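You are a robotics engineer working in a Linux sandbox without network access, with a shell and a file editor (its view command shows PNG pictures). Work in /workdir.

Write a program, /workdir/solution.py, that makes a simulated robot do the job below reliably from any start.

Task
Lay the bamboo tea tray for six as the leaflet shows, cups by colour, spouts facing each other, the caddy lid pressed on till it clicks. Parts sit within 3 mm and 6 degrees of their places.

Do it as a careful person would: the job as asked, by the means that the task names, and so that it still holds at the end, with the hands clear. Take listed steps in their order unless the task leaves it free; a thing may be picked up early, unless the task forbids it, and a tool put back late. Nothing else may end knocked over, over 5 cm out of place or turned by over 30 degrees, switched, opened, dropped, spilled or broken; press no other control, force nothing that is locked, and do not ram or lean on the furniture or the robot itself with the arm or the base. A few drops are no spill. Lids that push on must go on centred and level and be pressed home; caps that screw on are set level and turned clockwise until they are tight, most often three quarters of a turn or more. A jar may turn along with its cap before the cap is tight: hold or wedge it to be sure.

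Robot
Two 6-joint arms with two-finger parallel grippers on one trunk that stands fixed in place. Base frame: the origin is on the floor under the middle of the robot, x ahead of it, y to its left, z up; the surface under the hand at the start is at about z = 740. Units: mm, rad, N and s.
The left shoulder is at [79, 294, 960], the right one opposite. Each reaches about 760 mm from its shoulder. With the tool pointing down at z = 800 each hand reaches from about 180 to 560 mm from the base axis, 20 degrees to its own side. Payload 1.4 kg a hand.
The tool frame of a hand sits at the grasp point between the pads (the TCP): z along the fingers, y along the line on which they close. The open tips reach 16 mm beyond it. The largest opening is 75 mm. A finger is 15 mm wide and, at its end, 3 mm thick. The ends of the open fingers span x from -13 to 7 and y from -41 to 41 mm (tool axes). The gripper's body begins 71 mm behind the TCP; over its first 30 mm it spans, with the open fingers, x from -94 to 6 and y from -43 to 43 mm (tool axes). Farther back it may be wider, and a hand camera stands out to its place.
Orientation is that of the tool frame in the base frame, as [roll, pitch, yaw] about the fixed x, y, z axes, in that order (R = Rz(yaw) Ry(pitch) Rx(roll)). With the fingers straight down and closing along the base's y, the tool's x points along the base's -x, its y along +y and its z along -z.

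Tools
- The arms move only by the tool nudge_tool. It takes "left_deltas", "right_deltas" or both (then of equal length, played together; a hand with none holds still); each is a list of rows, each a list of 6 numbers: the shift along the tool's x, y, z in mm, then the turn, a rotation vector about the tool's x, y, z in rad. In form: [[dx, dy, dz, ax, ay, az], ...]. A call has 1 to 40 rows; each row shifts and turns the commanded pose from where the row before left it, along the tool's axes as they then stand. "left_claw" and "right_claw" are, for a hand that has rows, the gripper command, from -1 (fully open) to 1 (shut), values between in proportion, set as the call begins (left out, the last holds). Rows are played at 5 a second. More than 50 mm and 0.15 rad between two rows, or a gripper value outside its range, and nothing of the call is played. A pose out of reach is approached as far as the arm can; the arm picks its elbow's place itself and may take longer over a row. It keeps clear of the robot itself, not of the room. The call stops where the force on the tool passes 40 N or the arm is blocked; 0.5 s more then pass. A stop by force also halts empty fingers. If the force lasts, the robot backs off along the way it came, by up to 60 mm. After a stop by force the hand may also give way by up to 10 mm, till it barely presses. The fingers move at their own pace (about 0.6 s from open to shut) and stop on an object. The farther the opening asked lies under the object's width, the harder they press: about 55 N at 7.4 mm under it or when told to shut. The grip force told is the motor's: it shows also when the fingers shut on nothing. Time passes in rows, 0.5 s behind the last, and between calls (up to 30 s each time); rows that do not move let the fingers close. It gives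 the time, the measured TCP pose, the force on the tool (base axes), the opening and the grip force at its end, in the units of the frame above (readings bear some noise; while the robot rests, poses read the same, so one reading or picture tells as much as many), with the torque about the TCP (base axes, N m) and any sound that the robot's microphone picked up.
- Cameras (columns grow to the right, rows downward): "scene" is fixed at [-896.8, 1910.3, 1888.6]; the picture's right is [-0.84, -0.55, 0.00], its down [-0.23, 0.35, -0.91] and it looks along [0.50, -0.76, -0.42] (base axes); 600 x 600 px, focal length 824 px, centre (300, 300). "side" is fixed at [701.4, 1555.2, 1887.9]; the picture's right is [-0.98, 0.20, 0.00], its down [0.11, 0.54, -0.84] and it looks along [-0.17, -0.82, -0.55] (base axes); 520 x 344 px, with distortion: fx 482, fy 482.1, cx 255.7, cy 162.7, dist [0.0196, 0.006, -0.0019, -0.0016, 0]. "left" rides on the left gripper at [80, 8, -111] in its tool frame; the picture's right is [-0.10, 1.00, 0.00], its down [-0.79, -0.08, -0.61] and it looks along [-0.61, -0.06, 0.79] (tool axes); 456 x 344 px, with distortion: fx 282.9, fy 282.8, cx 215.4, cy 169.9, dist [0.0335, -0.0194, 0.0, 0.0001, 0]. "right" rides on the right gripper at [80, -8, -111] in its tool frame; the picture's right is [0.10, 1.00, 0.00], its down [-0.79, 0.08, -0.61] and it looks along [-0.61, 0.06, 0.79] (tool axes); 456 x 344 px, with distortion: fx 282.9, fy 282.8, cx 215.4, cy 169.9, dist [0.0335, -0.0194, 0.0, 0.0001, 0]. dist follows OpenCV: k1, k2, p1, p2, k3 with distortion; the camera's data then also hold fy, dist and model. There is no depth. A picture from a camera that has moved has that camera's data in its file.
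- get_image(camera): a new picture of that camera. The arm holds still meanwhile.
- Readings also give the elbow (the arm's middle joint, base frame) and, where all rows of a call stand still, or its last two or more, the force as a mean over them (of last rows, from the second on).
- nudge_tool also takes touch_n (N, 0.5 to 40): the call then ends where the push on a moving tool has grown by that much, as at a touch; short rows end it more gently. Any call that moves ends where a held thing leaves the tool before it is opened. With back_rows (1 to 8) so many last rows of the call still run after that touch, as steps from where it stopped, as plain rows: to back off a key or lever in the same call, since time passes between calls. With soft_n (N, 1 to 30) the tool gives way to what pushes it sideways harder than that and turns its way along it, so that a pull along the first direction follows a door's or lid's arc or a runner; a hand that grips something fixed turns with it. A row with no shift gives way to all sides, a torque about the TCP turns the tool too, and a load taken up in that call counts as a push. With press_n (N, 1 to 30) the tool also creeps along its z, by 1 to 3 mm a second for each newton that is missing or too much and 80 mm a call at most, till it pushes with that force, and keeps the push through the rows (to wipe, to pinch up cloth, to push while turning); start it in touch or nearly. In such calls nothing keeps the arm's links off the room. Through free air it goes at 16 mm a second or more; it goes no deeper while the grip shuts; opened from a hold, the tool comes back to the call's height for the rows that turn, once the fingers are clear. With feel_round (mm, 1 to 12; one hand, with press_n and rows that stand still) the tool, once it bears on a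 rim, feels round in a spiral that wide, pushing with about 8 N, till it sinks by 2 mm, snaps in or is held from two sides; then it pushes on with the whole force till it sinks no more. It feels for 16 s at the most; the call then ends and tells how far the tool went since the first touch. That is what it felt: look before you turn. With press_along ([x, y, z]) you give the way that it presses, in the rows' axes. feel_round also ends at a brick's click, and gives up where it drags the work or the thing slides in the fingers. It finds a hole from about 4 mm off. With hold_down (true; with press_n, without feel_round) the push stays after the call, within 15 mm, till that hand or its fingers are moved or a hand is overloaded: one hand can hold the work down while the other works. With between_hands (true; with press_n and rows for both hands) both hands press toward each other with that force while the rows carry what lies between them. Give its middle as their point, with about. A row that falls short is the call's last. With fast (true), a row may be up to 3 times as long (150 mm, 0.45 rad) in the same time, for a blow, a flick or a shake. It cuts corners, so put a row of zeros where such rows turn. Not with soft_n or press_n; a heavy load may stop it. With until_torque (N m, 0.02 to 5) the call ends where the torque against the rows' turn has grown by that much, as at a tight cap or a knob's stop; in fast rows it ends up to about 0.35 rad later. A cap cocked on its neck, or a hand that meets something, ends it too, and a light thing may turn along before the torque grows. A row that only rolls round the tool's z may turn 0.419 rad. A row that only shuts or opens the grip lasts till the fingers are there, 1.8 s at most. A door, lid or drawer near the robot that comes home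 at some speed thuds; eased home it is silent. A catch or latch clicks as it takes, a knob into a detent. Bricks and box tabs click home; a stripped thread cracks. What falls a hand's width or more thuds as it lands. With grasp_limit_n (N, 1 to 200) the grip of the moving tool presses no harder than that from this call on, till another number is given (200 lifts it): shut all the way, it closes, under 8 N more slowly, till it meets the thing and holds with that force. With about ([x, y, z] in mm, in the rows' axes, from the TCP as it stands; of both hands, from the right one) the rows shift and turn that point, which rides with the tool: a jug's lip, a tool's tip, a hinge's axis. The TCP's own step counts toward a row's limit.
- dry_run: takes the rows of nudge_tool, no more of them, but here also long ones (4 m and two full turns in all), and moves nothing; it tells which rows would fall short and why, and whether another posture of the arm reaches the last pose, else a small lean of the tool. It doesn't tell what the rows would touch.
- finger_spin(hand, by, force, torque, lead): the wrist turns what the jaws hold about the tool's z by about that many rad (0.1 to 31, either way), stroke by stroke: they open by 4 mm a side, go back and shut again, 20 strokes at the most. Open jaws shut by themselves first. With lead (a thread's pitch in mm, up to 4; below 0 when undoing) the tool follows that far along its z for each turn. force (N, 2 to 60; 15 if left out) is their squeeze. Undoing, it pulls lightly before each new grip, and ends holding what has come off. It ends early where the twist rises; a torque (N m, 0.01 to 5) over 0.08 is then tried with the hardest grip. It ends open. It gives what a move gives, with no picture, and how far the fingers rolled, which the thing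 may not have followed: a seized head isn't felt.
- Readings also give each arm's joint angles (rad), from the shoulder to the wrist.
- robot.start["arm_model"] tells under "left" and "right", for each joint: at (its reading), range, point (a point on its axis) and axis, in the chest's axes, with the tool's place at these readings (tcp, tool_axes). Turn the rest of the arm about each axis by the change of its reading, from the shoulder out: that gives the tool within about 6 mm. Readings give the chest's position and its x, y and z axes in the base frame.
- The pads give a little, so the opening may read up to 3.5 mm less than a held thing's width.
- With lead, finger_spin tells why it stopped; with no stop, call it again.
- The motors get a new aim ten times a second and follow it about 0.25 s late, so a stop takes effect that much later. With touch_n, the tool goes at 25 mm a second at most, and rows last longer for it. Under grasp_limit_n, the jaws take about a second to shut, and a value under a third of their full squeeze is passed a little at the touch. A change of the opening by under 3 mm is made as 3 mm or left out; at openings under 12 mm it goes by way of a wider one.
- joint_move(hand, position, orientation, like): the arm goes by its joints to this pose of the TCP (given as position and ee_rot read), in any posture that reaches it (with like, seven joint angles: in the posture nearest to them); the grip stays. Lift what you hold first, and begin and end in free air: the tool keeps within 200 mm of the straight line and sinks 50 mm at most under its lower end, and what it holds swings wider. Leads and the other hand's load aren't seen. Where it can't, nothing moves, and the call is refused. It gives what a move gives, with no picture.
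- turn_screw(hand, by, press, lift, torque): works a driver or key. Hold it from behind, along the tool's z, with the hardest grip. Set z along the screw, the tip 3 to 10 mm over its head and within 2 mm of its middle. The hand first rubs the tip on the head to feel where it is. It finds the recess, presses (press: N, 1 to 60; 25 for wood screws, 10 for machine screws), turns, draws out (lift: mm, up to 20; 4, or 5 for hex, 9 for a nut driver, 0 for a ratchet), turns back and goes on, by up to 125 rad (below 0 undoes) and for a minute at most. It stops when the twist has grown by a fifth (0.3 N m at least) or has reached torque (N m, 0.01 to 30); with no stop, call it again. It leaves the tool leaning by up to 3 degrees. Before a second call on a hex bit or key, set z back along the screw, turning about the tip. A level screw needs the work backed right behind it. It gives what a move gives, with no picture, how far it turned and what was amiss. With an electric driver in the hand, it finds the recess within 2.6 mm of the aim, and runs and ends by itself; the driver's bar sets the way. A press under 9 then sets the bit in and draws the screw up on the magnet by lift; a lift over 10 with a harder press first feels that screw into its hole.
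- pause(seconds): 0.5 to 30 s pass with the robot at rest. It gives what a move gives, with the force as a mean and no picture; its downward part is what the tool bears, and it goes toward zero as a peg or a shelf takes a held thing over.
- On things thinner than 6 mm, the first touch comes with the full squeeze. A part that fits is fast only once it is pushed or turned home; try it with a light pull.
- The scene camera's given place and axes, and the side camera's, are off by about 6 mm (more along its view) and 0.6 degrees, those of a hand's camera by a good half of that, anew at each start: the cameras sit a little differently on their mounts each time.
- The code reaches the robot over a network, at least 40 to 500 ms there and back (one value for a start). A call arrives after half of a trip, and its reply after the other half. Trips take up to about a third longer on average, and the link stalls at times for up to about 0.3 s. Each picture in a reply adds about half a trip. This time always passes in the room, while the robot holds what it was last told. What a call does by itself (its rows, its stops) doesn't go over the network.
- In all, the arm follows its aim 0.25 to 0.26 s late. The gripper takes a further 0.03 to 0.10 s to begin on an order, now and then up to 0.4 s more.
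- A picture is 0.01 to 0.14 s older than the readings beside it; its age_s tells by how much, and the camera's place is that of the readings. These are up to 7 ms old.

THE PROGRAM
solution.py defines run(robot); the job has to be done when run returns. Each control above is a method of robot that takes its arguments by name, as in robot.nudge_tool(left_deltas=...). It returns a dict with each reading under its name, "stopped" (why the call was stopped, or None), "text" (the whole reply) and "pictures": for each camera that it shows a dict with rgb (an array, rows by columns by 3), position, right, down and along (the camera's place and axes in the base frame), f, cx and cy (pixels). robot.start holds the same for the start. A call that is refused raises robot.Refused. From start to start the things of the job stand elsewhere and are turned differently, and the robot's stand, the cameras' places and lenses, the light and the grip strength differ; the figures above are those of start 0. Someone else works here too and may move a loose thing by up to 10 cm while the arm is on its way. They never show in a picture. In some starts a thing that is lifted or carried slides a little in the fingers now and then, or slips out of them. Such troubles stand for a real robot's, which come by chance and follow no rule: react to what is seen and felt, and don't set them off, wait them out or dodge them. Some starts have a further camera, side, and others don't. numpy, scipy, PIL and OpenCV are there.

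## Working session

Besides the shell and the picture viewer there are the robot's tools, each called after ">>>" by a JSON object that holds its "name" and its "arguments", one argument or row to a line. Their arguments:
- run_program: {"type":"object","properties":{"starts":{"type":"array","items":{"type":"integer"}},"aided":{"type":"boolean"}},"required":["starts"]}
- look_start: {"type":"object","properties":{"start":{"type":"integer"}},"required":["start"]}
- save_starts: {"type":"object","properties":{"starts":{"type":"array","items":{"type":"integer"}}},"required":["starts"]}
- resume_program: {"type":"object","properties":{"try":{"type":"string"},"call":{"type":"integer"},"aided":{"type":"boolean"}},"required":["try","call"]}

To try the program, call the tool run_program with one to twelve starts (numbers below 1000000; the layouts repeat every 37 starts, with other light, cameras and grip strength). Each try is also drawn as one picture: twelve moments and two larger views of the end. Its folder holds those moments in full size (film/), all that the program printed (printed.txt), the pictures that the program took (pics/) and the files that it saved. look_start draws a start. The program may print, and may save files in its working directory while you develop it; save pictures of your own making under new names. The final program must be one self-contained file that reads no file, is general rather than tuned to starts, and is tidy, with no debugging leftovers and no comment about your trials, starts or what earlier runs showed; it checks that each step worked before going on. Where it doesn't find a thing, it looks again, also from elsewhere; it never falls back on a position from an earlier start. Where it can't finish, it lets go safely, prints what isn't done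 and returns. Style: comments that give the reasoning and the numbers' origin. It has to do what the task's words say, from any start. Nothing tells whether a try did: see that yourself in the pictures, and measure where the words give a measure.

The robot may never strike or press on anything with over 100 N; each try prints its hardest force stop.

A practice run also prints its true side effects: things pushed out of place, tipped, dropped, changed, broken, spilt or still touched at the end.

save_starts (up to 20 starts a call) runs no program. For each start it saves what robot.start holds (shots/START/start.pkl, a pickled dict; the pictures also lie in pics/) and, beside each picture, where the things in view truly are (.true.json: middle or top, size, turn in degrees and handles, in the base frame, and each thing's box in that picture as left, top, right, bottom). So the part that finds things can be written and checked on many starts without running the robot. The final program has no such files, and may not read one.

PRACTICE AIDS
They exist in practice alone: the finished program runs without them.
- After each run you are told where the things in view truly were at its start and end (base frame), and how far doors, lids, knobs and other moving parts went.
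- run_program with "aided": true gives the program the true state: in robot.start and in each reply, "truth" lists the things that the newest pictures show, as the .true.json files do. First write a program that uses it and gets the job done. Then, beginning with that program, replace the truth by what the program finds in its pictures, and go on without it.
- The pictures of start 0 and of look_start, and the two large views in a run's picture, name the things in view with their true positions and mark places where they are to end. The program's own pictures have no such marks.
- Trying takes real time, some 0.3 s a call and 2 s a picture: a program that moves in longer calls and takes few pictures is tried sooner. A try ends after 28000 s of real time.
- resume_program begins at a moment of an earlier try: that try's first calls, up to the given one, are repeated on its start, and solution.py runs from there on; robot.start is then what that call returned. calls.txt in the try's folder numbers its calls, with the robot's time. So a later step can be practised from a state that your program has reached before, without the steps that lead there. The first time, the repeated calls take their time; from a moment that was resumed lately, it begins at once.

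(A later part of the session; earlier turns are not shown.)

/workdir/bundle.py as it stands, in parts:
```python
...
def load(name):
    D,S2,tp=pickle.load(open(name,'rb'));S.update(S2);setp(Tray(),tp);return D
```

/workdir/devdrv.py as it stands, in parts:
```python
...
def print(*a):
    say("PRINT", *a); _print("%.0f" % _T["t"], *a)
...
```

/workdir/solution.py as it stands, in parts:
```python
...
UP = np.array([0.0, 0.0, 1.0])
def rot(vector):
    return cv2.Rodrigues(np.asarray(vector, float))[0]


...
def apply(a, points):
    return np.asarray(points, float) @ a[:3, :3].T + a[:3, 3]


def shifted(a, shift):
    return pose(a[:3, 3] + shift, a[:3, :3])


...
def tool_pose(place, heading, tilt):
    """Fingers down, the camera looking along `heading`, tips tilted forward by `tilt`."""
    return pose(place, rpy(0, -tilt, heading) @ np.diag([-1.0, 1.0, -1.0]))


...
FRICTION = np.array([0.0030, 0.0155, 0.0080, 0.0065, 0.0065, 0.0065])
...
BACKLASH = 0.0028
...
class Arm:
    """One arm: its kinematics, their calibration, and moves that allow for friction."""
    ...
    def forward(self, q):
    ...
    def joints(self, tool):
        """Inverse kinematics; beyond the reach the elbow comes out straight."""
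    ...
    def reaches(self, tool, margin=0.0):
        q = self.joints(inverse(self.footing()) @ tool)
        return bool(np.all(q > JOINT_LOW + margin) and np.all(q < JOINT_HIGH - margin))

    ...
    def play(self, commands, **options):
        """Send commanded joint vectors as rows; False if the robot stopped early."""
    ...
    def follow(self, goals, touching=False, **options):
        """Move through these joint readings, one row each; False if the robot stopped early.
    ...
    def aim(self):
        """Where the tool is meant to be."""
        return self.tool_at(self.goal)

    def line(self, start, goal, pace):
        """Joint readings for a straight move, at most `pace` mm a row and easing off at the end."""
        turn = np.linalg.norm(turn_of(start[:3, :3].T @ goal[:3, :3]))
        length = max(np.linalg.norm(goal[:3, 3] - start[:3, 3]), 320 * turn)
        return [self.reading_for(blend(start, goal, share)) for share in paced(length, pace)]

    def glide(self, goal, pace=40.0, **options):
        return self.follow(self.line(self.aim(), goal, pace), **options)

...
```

View /workdir/v/a.png

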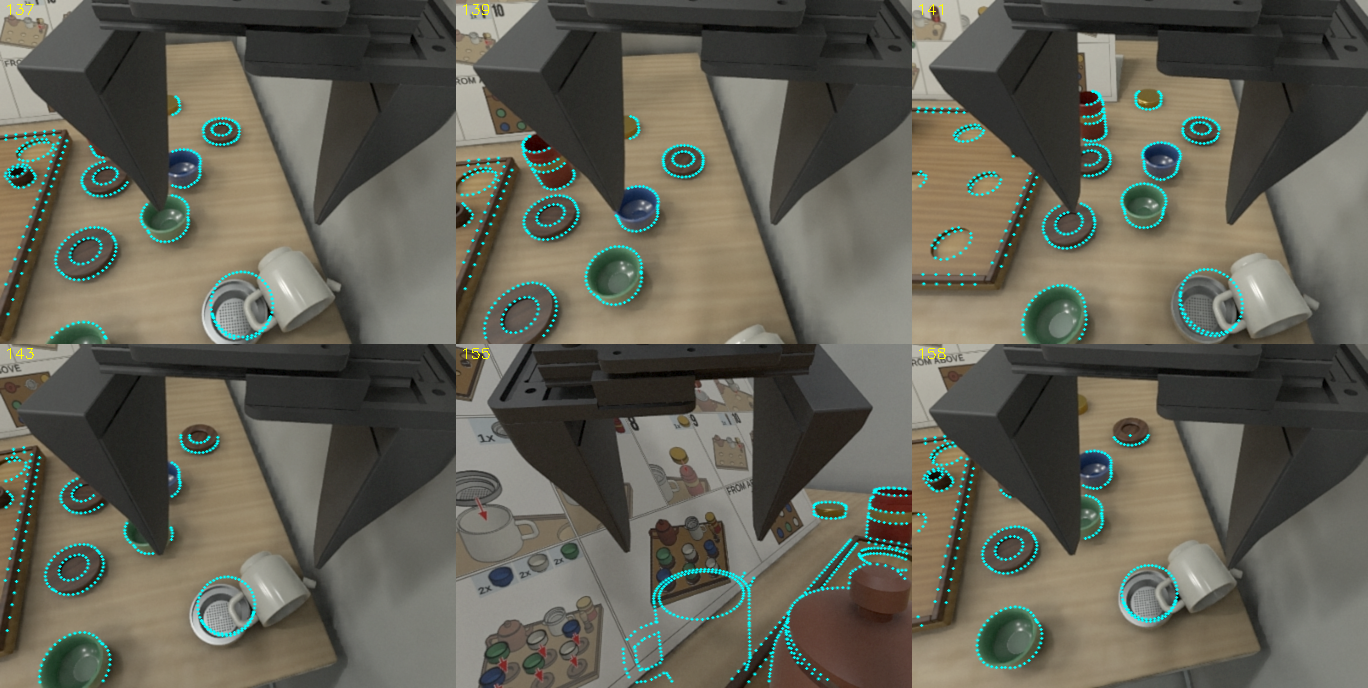

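```bash
cd /workdir
cat > ex18.py <<'E'

import pickle
RUN=np.array([.009,.015,.009,.008,0,0])
def run(robot):
    arms=[Arm(robot,'left'),Arm(robot,'right')];log=[];rng=np.random.default_rng(1)
    a=arms[0];arms[1].glide(arms[1].park)
    P=np.array([0,0,25.]);ways=np.array([[1,0,0,0,0,0],[0,1,0,-1,0,0],[0,0,1,-1,0,0]])
    def bring(q,place):
        for _ in range(3):
            here,*moved=[apply(a.forward(q+1e-4*w),P) for w in(0,*ways)]
            q=q+np.linalg.solve((moved-here).T/1e-4,place-here)@ways
        return q
    S=dict(signs=np.ones(6),off=np.zeros(6))
    def fr(q):
        f=FRICTION*[1,.6+.7*math.sin(max(q[1],0)),1,1,0,0];f[0]+=BACKLASH;return f
    def note(tag,place,goal):
        log.append(dict(tag=tag,err=(apply(a.forward(a.q),P)-place)@rot([0,0,a.q[0]]),q=a.q,goal=goal,signs=S['signs'].copy(),off=S['off'].copy()))
    def hop(place,tag,shares):
        q=np.r_[a.goal[:4],a.q[4:]];goal=bring(q,place);way=goal-bring(q,place+10*UP)
        S['signs']=s=np.where(abs(way)>.002,np.sign(way),S['signs']);s[0]=1
        start=goal-s*np.maximum(abs(way),RUN);f=fr(goal);rest=a.joints(a.command)[4:]
        rows=[start-s*f+S['off']]*2+[start+sh*(goal-start)+s*f+S['off'] for sh in shares]
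        a.play([np.r_[r[:4],rest] for r in rows]);a.goal=goal;note(tag,place,goal)
        S['off']=S['off']+(goal-a.q)*[1,1,1,1,0,0]
    def step(place,tag,keep,n):
        q0=a.goal;goal=bring(q0,place);f=fr(goal);rest=a.joints(a.command)[4:];s=S['signs']
        lead=s*f*np.where(abs(goal-q0)>.001,1,keep);lead[0]=s[0]*(BACKLASH+keep*FRICTION[0])
        a.play([np.r_[(q0+(i+1)/n*(goal-q0)+lead+S['off'])[:4],rest] for i in range(n)]);a.goal=goal;note(tag,place,goal)
    G=[tool_pose((450,70,870),-0.5,0.2),tool_pose((310,90,870),-0.5,0.1),tool_pose((450,-100,870),-0.8,0.65),tool_pose((500,120,870),0.3,0.4)]
    for k,g in enumerate(G):
        assert a.reaches(g)
        for rep in range(4):
            shares=((.3,.6,.85,1,1),(.25,.5,.7,.85,.95,1))[rep%2];keep=(1,.3)[rep//2]
            a.follow(a.line(a.aim(),shifted(g,[rng.uniform(-30,30),rng.uniform(-30,30),20]),40));a.glide(shifted(g,12*UP),15)
            S['off']=np.zeros(6);a.goal=a.joints(shifted(g,12*UP));c=apply(g,P)
            hop(c+6*UP,(k,rep,'hop',0),shares)
            for i in(1,2,3):
                c=apply(g,P)+rng.uniform(-1,1,3);hop(c,(k,rep,'hop',i),shares)
            c=apply(a.forward(a.q),P);a.goal=a.q.copy();S['off']=S['off']
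            for i,(d,n) in enumerate(((5,3),(7.5,2),(10,2))): step(c-d*UP,(k,rep,'step',i),keep,n)
    pickle.dump(log,open('log.pkl','wb'))
E
cat src/10*.py src/20*.py src/30*.py src/35*.py ex18.py > solution.py && cat > smoke.py <<'E'
import pickle,numpy as np,runpy,os
os.chdir('/tmp')
class R:
    class Refused(Exception):pass
    start=pickle.load(open('/workdir/shots/0/start.pkl','rb'))
    def nudge_tool(s,**k): return dict(s.start,stopped=None)
    def pause(s,**k): return dict(s.start,stopped=None)
runpy.run_path('/workdir/solution.py')['run'](R());print('ok')
E
python3 smoke.py
```

```text
ok
```

```bash
cd /workdir && ls && wc -l src/*.py && cat build.sh
```

```text
__pycache__
base.py
build.sh
bundle.py
c0.pkl
cal.pkl
d1.pkl
d2.pkl
d3.pkl
d4.pkl
d5.pkl
d6.pkl
d7.pkl
devdrv.py
dv.py
e1.py
e2.py
e3.py
e4.py
e5.py
e6.py
e7.py
e8.py
e9.py
ev.py
ex16.py
ex18.py
found.pkl
found0.pkl
found1.pkl
kin.py
lf.py
lib.py
mksnap.py
mont.py
o0.txt
o1.txt
old_35.py
ortho.py
pics
rep.py
runs
shapes.pkl
shapes0.py
shots
smoke.py
snap.py
solution.py
src
src_ctx3
src_ctx4
src_ctx5
start0
t1.py
t2.py
t3.py
t4.py
t5.py
tr.py
u1.py
u10.py
u11.py
u12.py
u13.py
u14.py
u2.py
u3.py
u4.py
u5.py
u6.py
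u7.py
u8.py
u9.py
v
w1.py
w10.py
w11.py
w12.py
w13.py
w14.py
w15.py
w16.py
w17.py
w2.py
w3.py
w4.py
w5.py
w6.py
w7.py
w8.py
w9.py
x0.pkl
x1.py
x2.py
x3.py
x4.py
x5.py
x6.py
x7.py
x8.py
x9.py
y1.py
y2.py
y3.py
y4.py
z1.py
z2.py
z3.py
z4.py
z5.py
   108 src/10_geometry.py
   251 src/20_arm.py
   202 src/30_shapes.py
    65 src/35_parts.py
   240 src/40_seeing.py
   114 src/50_calibrating.py
   148 src/55_finding.py
   120 src/60_room.py
   144 src/65_planning.py
   255 src/70_watching.py
   230 src/80_handling.py
   164 src/90_job.py
  2041 total
#!/bin/bash
# build.sh [extra.py]: development build; build.sh final: the plain program
cd /workdir
if [ "$1" = final ]; then cat src/*.py > solution.py; else cat src/*.py devdrv.py $1 > solution.py; fi
python3 -m py_compile solution.py && wc -l solution.py
```

```bash
cd /workdir && cat src/10_geometry.py src/20_arm.py
```

```text
import contextlib
import functools
import itertools
import math
from collections import namedtuple

import cv2
import numpy as np

# ---------------------------------------------------------------------------
# Geometry. Poses are 4x4 matrices in the base frame; units are mm and rad.
# ---------------------------------------------------------------------------

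TABLE = 740.0
UP = np.array([0.0, 0.0, 1.0])


def rot(vector):
    return cv2.Rodrigues(np.asarray(vector, float))[0]


def turn_of(matrix):
    """Rotation vector of a rotation matrix (exact for small turns too)."""
    sine = 0.5 * np.array([matrix[2, 1] - matrix[1, 2], matrix[0, 2] - matrix[2, 0],
                           matrix[1, 0] - matrix[0, 1]])
    size = np.linalg.norm(sine)
    angle = math.atan2(size, 0.5 * (np.trace(matrix) - 1))
    if angle > 3.0:
        return cv2.Rodrigues(np.ascontiguousarray(matrix))[0].ravel()
    return sine * (angle / size if size > 1e-12 else 1.0)


def rpy(roll, pitch, yaw):
    return rot([0, 0, yaw]) @ rot([0, pitch, 0]) @ rot([roll, 0, 0])


def pose(place=(0, 0, 0), axes=None):
    result = np.eye(4)
    result[:3, 3] = place
    if axes is not None:
        result[:3, :3] = axes
    return result


def upright(place, yaw=0.0):
    return pose(place, rot([0, 0, yaw]))


def inverse(a):
    return pose(-a[:3, 3] @ a[:3, :3], a[:3, :3].T)


def apply(a, points):
    return np.asarray(points, float) @ a[:3, :3].T + a[:3, 3]


def shifted(a, shift):
    return pose(a[:3, 3] + shift, a[:3, :3])


def blend(a, b, share):
    turn = turn_of(a[:3, :3].T @ b[:3, :3])
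    return pose(a[:3, 3] + share * (b[:3, 3] - a[:3, 3]), a[:3, :3] @ rot(share * turn))


def yaw_of(a):
    return math.atan2(a[1, 0], a[0, 0])


def lean_of(a):
    return math.acos(min(1.0, a[2, 2]))


def wrap(angle):
    return (angle + math.pi) % (2 * math.pi) - math.pi


def flat_distance(a, b):
    return math.hypot(a[0, 3] - b[0, 3], a[1, 3] - b[1, 3])


def tool_pose(place, heading, tilt):
    """Fingers down, the camera looking along `heading`, tips tilted forward by `tilt`."""
    return pose(place, rpy(0, -tilt, heading) @ np.diag([-1.0, 1.0, -1.0]))


def heading_of(tool):
    return math.atan2(-tool[0, 1], tool[1, 1])


def circle(count):
    angles = np.arange(count) * 2 * math.pi / count
    return np.stack([np.cos(angles), np.sin(angles), 0 * angles], 1)


class Unknown:
    """A vector that is estimated from pictures, with its prior mean and spread."""

    def __init__(self, spread):
        self.spread = np.array(spread, float)
        self.value = np.zeros(len(spread))
        self.mean = np.zeros(len(spread))


class Trouble(Exception):
    """A step did not go as planned; the caller looks again and retries."""


# ---------------------------------------------------------------------------
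# The arms. Joint vectors are (azimuth, shoulder, elbow, pitch, side, roll).
# ---------------------------------------------------------------------------

# Link lengths, from robot.start["arm_model"].
SHOULDER_OUT, UPPER_ARM, FOREARM, WRIST_LINK, FOREARM_KINK = 20.0, 264.0, 252.2, 74.0, 0.24
WRIST_IN_TOOL = np.array([-44.0, 0.0, -166.3])
# The joints' ranges, less a margin for their zero errors and for friction.
JOINT_LOW = np.array([-2.0, -1.0, 0.58, -1.40, -1.30, -1.90])
JOINT_HIGH = np.array([2.0, 1.9, 2.90, 1.44, 1.30, 1.90])
# How far a joint's command leads before friction lets it move, measured with
# slow steps to and fro. The shoulder's share grows with the load on it.
FRICTION = np.array([0.0030, 0.0155, 0.0080, 0.0065, 0.0065, 0.0065])
# The azimuth also has this much play to either side of its reading (seen in pictures).
BACKLASH = 0.0028
# N mm for a radian between command and joint, from the force read while pressing on something firm.
STIFFNESS = np.array([80, 80, 80, 10, 10, 10]) * 1000.0
SCATTER = 1.0  # mm; joints that stick and slip end equal moves about this far apart
# What the readings leave out, as means and spreads over calibrations of both arms:
# six zero errors, the sag of shoulder, elbow and wrist, the base's shift and lean.
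ERROR_MEAN = np.array([0, 0.008, -0.003, 0.016, 0.004, 0, 0.004, 0.035, 0.011, -0.008, -2.2, 0, -2.6, 0, -0.0145])
ERROR_SPREAD = [0.003, 0.007, 0.003, 0.035, 0.025, 0.045, 0.004, 0.018, 0.003, 0.003, 1, 1.5, 1.5, 0.003, 0.006]
OPENING = 75.0
ORIGIN = np.zeros(3)


class Arm:
    """One arm: its kinematics, their calibration, and moves that allow for friction."""

    def __init__(self, robot, name):
        self.robot, self.name = robot, name
        self.sign = 1 if name == "left" else -1
        self.base = np.array([60.0, 300.0 * self.sign, 960.0])
        # The camera's place in the tool frame, as the robot reports it.
        self.told_mount = pose([80.4, 7.9 * self.sign, -110.75 - 0.85 * self.sign],
                               rpy(-0.6587, 0, math.pi / 2 + 0.0976 * self.sign))
        self.mount_error = Unknown([3.0, 2.5, 3.5, 0.004, 0.004, 0.004])
        self.joint_error = Unknown(ERROR_SPREAD)
        self.local_error = np.zeros(9)  # what the latest picture added to these: six joint errors and a shift
        self.swing = 0.0  # the way in which the azimuth last turned
        self.park = tool_pose([270, 370 * self.sign, 960], 0, 0.1)  # out of the other arm's way, clear of the wall
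        self.holds = None
        self.table_colour = None  # as this hand's camera renders it
        self.heard = ""
        self.take_reading(robot.start, None)
        self.start_afresh()

    def forward(self, q):
        azimuth, shoulder, elbow, pitch, side, roll = q
        upper = math.pi / 2 - shoulder
        fore = upper - elbow + FOREARM_KINK
        tilt = math.pi - shoulder - elbow - pitch
        out = (SHOULDER_OUT + UPPER_ARM * math.cos(upper) + FOREARM * math.cos(fore)
               + WRIST_LINK * math.sin(tilt))
        up = UPPER_ARM * math.sin(upper) + FOREARM * math.sin(fore) - WRIST_LINK * math.cos(tilt)
        axes = (rot([0, 0, azimuth]) @ rot([0, -tilt, 0]) @ rot([side, 0, 0])
                @ rot([0, 0, -roll])) * [-1, 1, -1]
        wrist = self.base + [out * math.cos(azimuth), out * math.sin(azimuth), up]
        return pose(wrist - axes @ WRIST_IN_TOOL, axes)

    def joints(self, tool):
        """Inverse kinematics; beyond the reach the elbow comes out straight."""
        x, y, z = tool[:3, 3] + tool[:3, :3] @ WRIST_IN_TOOL - self.base
        azimuth = math.atan2(y, x)
        cos, sin = math.cos(azimuth), math.sin(azimuth)
        (bx, by, bz), (fx, fy, fz) = tool[:3, 0], tool[:3, 2]
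        side = math.asin(max(-1.0, min(1.0, fy * cos - fx * sin)))
        tilt = math.atan2(fx * cos + fy * sin, -fz)
        out = math.hypot(x, y) - WRIST_LINK * math.sin(tilt) - SHOULDER_OUT
        up = z + WRIST_LINK * math.cos(tilt)
        bend = math.acos(max(-1.0, min(1.0, (out * out + up * up - UPPER_ARM ** 2 - FOREARM ** 2)
                                       / (2 * UPPER_ARM * FOREARM))))
        shoulder = math.pi / 2 - math.atan2(up, out) - math.atan2(
            FOREARM * math.sin(bend), UPPER_ARM + FOREARM * math.cos(bend))
        elbow = bend + FOREARM_KINK
        ahead = -(bx * cos + by * sin) * math.cos(tilt) - bz * math.sin(tilt)
        roll = math.atan2((by * cos - bx * sin) / max(math.cos(side), 1e-6), ahead)
        return np.array([azimuth, shoulder, elbow, math.pi - tilt - shoulder - elbow, side, roll])

    def reaches(self, tool, margin=0.0):
        q = self.joints(inverse(self.footing()) @ tool)
        return bool(np.all(q > JOINT_LOW + margin) and np.all(q < JOINT_HIGH - margin))

    def error_at(self, q):
        """True joint angles minus read ones: zero errors, and sag in step with the weight's lever."""
        error = ERROR_MEAN + self.joint_error.value
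        fore = math.sin(q[1] + q[2] - FOREARM_KINK)
        hand = math.sin(q[1] + q[2] + q[3])
        loads = [math.sin(q[1]) + 0.6 * fore + 0.2 * hand - 1.0, fore + 0.3 * hand - 1.0,
                 hand - 0.3, math.sin(q[4])]
        return error[:6] + np.concatenate([[-0.3 * error[4]], error[6:10] * loads, [0]])

    def footing(self):
        """The error of the arm's base. The wrist's zero errors hardly move the tips of
        a hand in its usual posture: each comes with a shift that makes up for it."""
        error = ERROR_MEAN + self.joint_error.value
        lean = rot([error[13], error[14], 0])
        shift = error[10:13] + [229 * error[3], -43 * error[4] - 25 * error[5], 0]
        return pose(self.base + shift - lean @ self.base, lean)

    def mount(self):
        error = self.mount_error.value
        return pose(self.told_mount[:3, 3] + error[:3], rot(error[3:]) @ self.told_mount[:3, :3])

    def tool_at(self, q, local_error=None):
        error = self.local_error if local_error is None else local_error
        return shifted(self.footing() @ self.forward(q + self.error_at(q) + error[:6]), error[6:])

    def tool(self):
        """Where the tool truly is, as far as is known."""
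        return self.tool_at(self.q)

    def reading_for(self, tool):
        true = self.joints(inverse(self.footing()) @ shifted(tool, -self.local_error[6:])) - self.local_error[:6]
        return true - self.error_at(true - self.error_at(true))

    def take_reading(self, reply, came_from):
        """Note a reply; within its play the azimuth stays toward where it `came_from`."""
        self.q = self.joints(pose(reply[self.name + "_position"], rpy(*reply[self.name + "_ee_rot"])))
        if came_from is not None:
            self.q[0] += np.clip(came_from - self.q[0], -BACKLASH, BACKLASH)
        self.width = reply[self.name + "_width"]
        self.force = np.array(reply[self.name + "_wrist_force"])

    def start_afresh(self):
        """The robot's commanded pose can't be read; at the start and after a stop it lies near the arm."""
        self.goal = self.q  # the readings that the command is to bring about
        self.command = self.forward(self.q)
        self.unsure = 100.0  # variance of the command's place, in square mm

    def lead(self, goal):
        """How far each joint's command has to lead on the way to the next goal.

        A joint at rest slowly creeps to its command, so only moving ones lead."""
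        change = goal - self.goal
        if abs(change[0]) > 0.001:
            self.swing = np.sign(change[0])
        lead = FRICTION * np.clip(change / 0.003, -1, 1)
        lead[0] += BACKLASH * self.swing
        lead[1] *= 0.6 + 0.7 * math.sin(max(goal[1], 0.0))
        return lead

    def play(self, commands, **options):
        """Send commanded joint vectors as rows; False if the robot stopped early."""
        rows, azimuth = [], self.q[0]
        for command in commands:
            # Drawn along on a longer leash than the true one, this ends on the side the joint came from.
            azimuth = np.clip(azimuth, command[0] - 0.012, command[0] + 0.012)
            start, goal = self.command, self.forward(command)
            step = inverse(start) @ goal
            parts = 1 + int(max(np.linalg.norm(step[:3, 3]) / 49, np.linalg.norm(turn_of(step[:3, :3])) / 0.147))
            for between in [blend(start, goal, (i + 1) / parts) for i in range(parts - 1)] + [goal]:
                step, self.command = inverse(self.command) @ between, between
                rows.append([*step[:3, 3].tolist(), *turn_of(step[:3, :3]).tolist()])
        return all(self.send(rows[first:first + 40], azimuth, **options) for first in range(0, len(rows), 40))

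    def send(self, rows, came_from, claw=None, **options):
        if claw is not None:
            options[self.name + "_claw"] = claw
        try:
            reply = self.robot.nudge_tool(**{self.name + "_deltas": rows}, **options)
        except self.robot.Refused:
            self.start_afresh()
            return False
        self.take_reading(reply, came_from)
        self.heard = reply["text"]
        completed = not reply["stopped"] and "out of reach" not in reply["text"]
        if not completed:
            self.start_afresh()
        return completed

    def follow(self, goals, touching=False, **options):
        """Move through these joint readings, one row each; False if the robot stopped early.

        What the arm misses its goal by is put down to the command, as far as scatter doesn't explain it.
        When `touching`, it may be kept from sinking and be bent a little, which says nothing about the command."""
        start, commands = self.forward(self.goal), []
        for goal in goals:
            commands.append(goal + self.lead(goal))
            self.goal = goal
        if not self.play(commands, **options):
            return False
        reached, meant, point = self.forward(self.q), self.forward(self.goal), self.foot()
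        self.unsure += 0.15 + (0.015 * np.linalg.norm((meant - start)[:3, 3])) ** 2
        share = self.unsure / (self.unsure + SCATTER ** 2)
        self.unsure *= 1 - share
        miss, turn = apply(reached, point) - apply(meant, point), turn_of(reached[:3, :3] @ meant[:3, :3].T)
        if touching:
            miss[2] = min(miss[2], 0.0)
        elif np.linalg.norm(turn) > 0.015:  # less is within the wrist's friction
            self.command = self.command @ pose(point) @ pose(axes=rot(share * turn @ meant[:3, :3])) @ pose(-point)
        self.command = shifted(self.command, share * miss)
        return True

    def foot(self):
        """The middle of the held part's underside in the tool frame, or else the TCP."""
        return self.holds.pose(np.eye(4))[:3, 3] if self.holds else ORIGIN

    def aim(self):
        """Where the tool is meant to be."""
        return self.tool_at(self.goal)

    def line(self, start, goal, pace):
        """Joint readings for a straight move, at most `pace` mm a row and easing off at the end."""
        turn = np.linalg.norm(turn_of(start[:3, :3].T @ goal[:3, :3]))
        length = max(np.linalg.norm(goal[:3, 3] - start[:3, 3]), 320 * turn)
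        return [self.reading_for(blend(start, goal, share)) for share in paced(length, pace)]

    def glide(self, goal, pace=40.0, **options):
        return self.follow(self.line(self.aim(), goal, pace), **options)

    def bringing(self, point, place):
        """The pose that brings a point of the tool frame to a place, with side and roll left as they are.

        Joints that rest add no scatter of their own, so this is the way to make fine moves."""
        ways = np.array([[1, 0, 0, 0, 0, 0], [0, 1, 0, -1, 0, 0], [0, 0, 1, -1, 0, 0]])
        q = self.goal
        for _ in range(3):
            here, *moved = [apply(self.tool_at(q + 1e-4 * way), point) for way in (0, *ways)]
            step = np.linalg.solve((moved - here).T / 1e-4, place - here)
            q = np.clip(q + step @ ways, JOINT_LOW - 0.1, JOINT_HIGH + 0.05)
        return self.tool_at(q)

    def push(self, point, force):
        """Press straight down with a point of the tool frame that already touches.

        Each joint's command leads by its share of the load over its stiffness. A command
        that only went down would push sideways too, as the wrist is far the softest."""
        heights = np.array([apply(self.forward(self.goal + 1e-4 * way), point)[2] for way in (0, *np.eye(6))])
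        command = self.goal - force * (heights[1:] - heights[0]) / 1e-4 / STIFFNESS
        return self.play([command, command])

    def grip(self, width, **options):
        """Set the fingers' opening with the arm's command at rest."""
        self.send([[0.0] * 6], self.q[0], claw_for(width), **options)
        self.unsure += 4.0  # a part's weight lowers the hand by some mm


def paced(length, pace):
    """Shares of a way at the end of each row; a short last row lets the soft joints come to rest without overshoot."""
    rows = 1 + int(length / pace)
    shares = [(row + 1) / rows for row in range(rows)]
    if length / rows > 8:
        shares.insert(-1, 1 - 0.2 / rows)
    return shares


def claw_for(width):
    return float(np.clip(1 - 2 * width / OPENING, -1, 1))
```

```bash
cd /workdir && cat ex18.py; cat devdrv.py
```

```text
import pickle
RUN=np.array([.009,.015,.009,.008,0,0])
def run(robot):
    arms=[Arm(robot,'left'),Arm(robot,'right')];log=[];rng=np.random.default_rng(1)
    a=arms[0];arms[1].glide(arms[1].park)
    P=np.array([0,0,25.]);ways=np.array([[1,0,0,0,0,0],[0,1,0,-1,0,0],[0,0,1,-1,0,0]])
    def bring(q,place):
        for _ in range(3):
            here,*moved=[apply(a.forward(q+1e-4*w),P) for w in(0,*ways)]
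            q=q+np.linalg.solve((moved-here).T/1e-4,place-here)@ways
        return q
    S=dict(signs=np.ones(6),off=np.zeros(6))
    def fr(q):
        f=FRICTION*[1,.6+.7*math.sin(max(q[1],0)),1,1,0,0];f[0]+=BACKLASH;return f
    def note(tag,place,goal):
        log.append(dict(tag=tag,err=(apply(a.forward(a.q),P)-place)@rot([0,0,a.q[0]]),q=a.q,goal=goal,signs=S['signs'].copy(),off=S['off'].copy()))
    def hop(place,tag,shares):
        q=np.r_[a.goal[:4],a.q[4:]];goal=bring(q,place);way=goal-bring(q,place+10*UP)
        S['signs']=s=np.where(abs(way)>.002,np.sign(way),S['signs']);s[0]=1
        start=goal-s*np.maximum(abs(way),RUN);f=fr(goal);rest=a.joints(a.command)[4:]
        rows=[start-s*f+S['off']]*2+[start+sh*(goal-start)+s*f+S['off'] for sh in shares]
        a.play([np.r_[r[:4],rest] for r in rows]);a.goal=goal;note(tag,place,goal)
        S['off']=S['off']+(goal-a.q)*[1,1,1,1,0,0]
    def step(place,tag,keep,n):
        q0=a.goal;goal=bring(q0,place);f=fr(goal);rest=a.joints(a.command)[4:];s=S['signs']
        lead=s*f*np.where(abs(goal-q0)>.001,1,keep);lead[0]=s[0]*(BACKLASH+keep*FRICTION[0])
        a.play([np.r_[(q0+(i+1)/n*(goal-q0)+lead+S['off'])[:4],rest] for i in range(n)]);a.goal=goal;note(tag,place,goal)
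    G=[tool_pose((450,70,870),-0.5,0.2),tool_pose((310,90,870),-0.5,0.1),tool_pose((450,-100,870),-0.8,0.65),tool_pose((500,120,870),0.3,0.4)]
    for k,g in enumerate(G):
        assert a.reaches(g)
        for rep in range(4):
            shares=((.3,.6,.85,1,1),(.25,.5,.7,.85,.95,1))[rep%2];keep=(1,.3)[rep//2]
            a.follow(a.line(a.aim(),shifted(g,[rng.uniform(-30,30),rng.uniform(-30,30),20]),40));a.glide(shifted(g,12*UP),15)
            S['off']=np.zeros(6);a.goal=a.joints(shifted(g,12*UP));c=apply(g,P)
            hop(c+6*UP,(k,rep,'hop',0),shares)
            for i in(1,2,3):
                c=apply(g,P)+rng.uniform(-1,1,3);hop(c,(k,rep,'hop',i),shares)
            c=apply(a.forward(a.q),P);a.goal=a.q.copy();S['off']=S['off']
            for i,(d,n) in enumerate(((5,3),(7.5,2),(10,2))): step(c-d*UP,(k,rep,'step',i),keep,n)
    pickle.dump(log,open('log.pkl','wb'))


# ---- development driver (not part of the final program) ----
import pickle, traceback, time as _time
np.set_printoptions(precision=1, suppress=True, linewidth=200)
_LOG = []; _T = {"t": 0.0, "n": 0}; _OUT = []
def say(*a):
    _OUT.append("%6.1f #%d " % (_T["t"], _T["n"]) + " ".join(str(x) for x in a))
def _flush():
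    open("dev.txt", "w").write("\n".join(_OUT) + "\n"); pickle.dump(_LOG, open("log.pkl", "wb"))
_print = print
def print(*a):
    say("PRINT", *a); _print("%.0f" % _T["t"], *a)
class _Rob:
    def __init__(s, r): s._r = r; s.start = r.start; s.Refused = r.Refused
    def __getattr__(s, k):
        def f(**kw):
            r = getattr(s._r, k)(**kw); _T["n"] += 1; _T["t"] = r.get("time_s", _T["t"])
            extra = [l for l in r["text"].split("\n") if ":" not in l or l.startswith(("sound", "heard"))]
            if r["stopped"] or (extra and k != "get_image"): say("  REPLY", r["stopped"], extra)
            return r
        return f
def snap(j):
    T = j.room.things if j.room else []
    ix = lambda t: T.index(t) if t in T else None
    return dict(n=_T["n"], t=_T["t"],
        arms=[dict(q=a.q, goal=a.goal, command=a.command, unsure=a.unsure, swing=a.swing, width=a.width, local=a.local_error.copy(), mount=a.mount_error.value.copy(), joint=a.joint_error.value.copy(), colour=a.table_colour, holds=ix(a.holds)) for a in j.arms],
        things=[(t.name, t.rest, t.error.value.copy(), t.error.spread, t.hand and t.hand.name, bool(t.tray), t.false_alarms) for t in T],
        room={k: v for k, v in vars(j.room).items() if k not in ("tray", "things")} if j.room else None,
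        clicked=j.clicked, seats=[ix(s.part) for s in j.seats], grasp=j.grasp and j.grasp._replace(arm=j.grasp.arm.name)._asdict())
def restore(j, s):
    arms = {a.name: a for a in j.arms}; T = []
    for name, rest, val, spread, hand, tray, fa in s["things"]:
        t = Thing(name, Tray() if name == "tray" else HOLDER if name == "holder" else KINDS[name].shape, rest, spread, arms.get(hand), T[0] if tray else None)
        t.error.value = val.copy(); t.false_alarms = fa; T.append(t)
    j.room = Room(T[0]); j.room.things = T; vars(j.room).update(s["room"])
    for a, d in zip(j.arms, s["arms"]):
        a.q, a.width, a.local_error, a.table_colour = d["q"], d["width"], np.r_[d["local"], 0, 0, 0][:9], d["colour"]
        if "lead" in d: a.start_afresh(); a.command = a.forward(a.q + d["lead"])
        else: a.goal, a.command, a.unsure, a.swing = d["goal"], d["command"], d["unsure"], d["swing"]
        a.mount_error.value, a.joint_error.value = d["mount"], d["joint"]; a.holds = None if d["holds"] is None else T[d["holds"]]
    for seat, i in zip(j.seats, s["seats"]): seat.part = None if i is None else T[i]
    j.clicked = s.get("clicked", False)
    if s["grasp"]: j.grasp = Move(**s["grasp"])._replace(arm=arms[s["grasp"]["arm"]])
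def _wrap(cls, name, before=None, after=None):
    old = getattr(cls, name)
    def f(self, *a, **k):
        c = before(self, *a, **k) if before else None
        r = old(self, *a, **k)
        if after: after(self, r, c, *a, **k)
        return r
    setattr(cls, name, f)
def _lb(j, arm, focus=None):
    e = dict(kind="look", arm=arm.name, focus=j.room.things.index(focus) if focus else None, before=snap(j)); _LOG.append(e)
    return e, arm.tool(), focus and focus.pose(), arm.holds and inverse(arm.tool()) @ arm.holds.pose()
def _la(j, pic, c, arm, focus=None):
    e, tool, f0, h0 = c; e["after"] = snap(j); S = j.room.things
    txt = "  look tool%s" % (arm.tool() - tool)[:3, 3]
    if focus: txt += " focus%s sup %d/%d" % ((focus.pose() - f0)[:3, 3], *support([pic], focus, S))
    if arm.holds:
        h = inverse(arm.tool()) @ arm.holds.pose()
        txt += " held%s%s sup %d/%d" % ((h - h0)[:3, 3], np.degrees(turn_of(h[:3, :3] @ h0[:3, :3].T)), *support([pic], arm.holds, S))
        if _T.get("seat"):
            o = arm.holds.pose(); g = _T["seat"].pose(j.room.tray); d = (o - g)[:3, 3] @ rot([0, 0, arm.q[0]])
            txt += " | over seat(rad,tan,z)%s lean %.1f" % (d - _T["seat"].depth * UP, np.degrees(lean_of(o)))
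    say(txt, "tray %d/%d" % support([pic], S[0], S), [t.name for t in j.doubted] or "")
_wrap(Watcher, "look", _lb, _la)
def _pa(j, r, c, seat, later):
    p, m = r; _T["seat"] = seat if m.spot is None else None
    say("PLAN", p.name, p.pose()[:3, 3], m.arm.name, "cost %.1f tilt %.2f" % (m.cost, TILTS[m.tilt]), "" if m.spot is None else "via %s" % m.spot[:3, 3])
_wrap(Job, "plan", None, _pa)
def _fb(j, seat, later):
    _LOG.append(dict(kind="fill", seat=j.seats.index(seat), before=snap(j))); _flush()
_wrap(Job, "fill", _fb)
_wrap(Arm, "grip", None, lambda a, r, c, w, **k: say("  grip", round(w), "->", a.width, "force", a.force))
def _ca(a, r, c, goals, touching=False, **k):
    e = (apply(a.tool(), a.foot()) - apply(a.aim(), a.foot())) @ rot([0, 0, a.q[0]])
    say("  move", len(goals), "err", e, "turn %.0f" % (1000 * np.linalg.norm(turn_of(a.tool()[:3, :3] @ a.aim()[:3, :3].T))), "touch %s" % a.force if touching else "")
_wrap(Arm, "follow", None, _ca)
def _sa(j, r, c, arm, part, seat):
    o = inverse(seat.pose(j.room.tray)) @ part.pose()
    say("SITS", part.name, r, o[:3, 3], "nominal %.1f" % flat_distance(part.pose(), seat.nominal(j.room.tray)), "lean %.1f" % np.degrees(lean_of(o)), "yaw %.1f" % np.degrees(yaw_of(o)) if part.shape.tubes else "", "dips", _T.get("dips"))
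_wrap(Handler, "sits", None, _sa)
_wrap(Handler, "dip", lambda j, *a: _T.update(dips=_T.get("dips", 0) + 1))
_wrap(Handler, "bring_over", lambda j, *a: _T.update(dips=0), lambda j, r, c, *a: say("  run-up", 1000 * r[[0, 2]], "q", 100 * a[0].q))
_wrap(Handler, "sink", None, lambda j, r, c, *a: say("  sink %.1f" % r))
_wrap(Arm, "push", None, lambda a, r, c, p, f: say("  push", f, a.force))
_wrap(Handler, "press", None, lambda j, r, c, *a: say("PRESS", r))
_wrap(Watcher, "survey", None, lambda j, r, c: say("SURVEY", r, j.room and (j.missing(), j.room.tray.pose()[:2, 3], round(np.degrees(yaw_of(j.room.tray.pose()))))))
_wrap(Watcher, "search", lambda j, w: say("SEARCH", w, [t.name for t in j.doubted], j.missing()), lambda j, r, c, w: say("SEARCHED", j.missing()))
def run(robot):
    try:
        j = Job(_Rob(robot))
        DEV(j)
    except Exception:
        say(traceback.format_exc()); _print(traceback.format_exc()[-600:])
    _flush()
def DEV(j): j.do()
```

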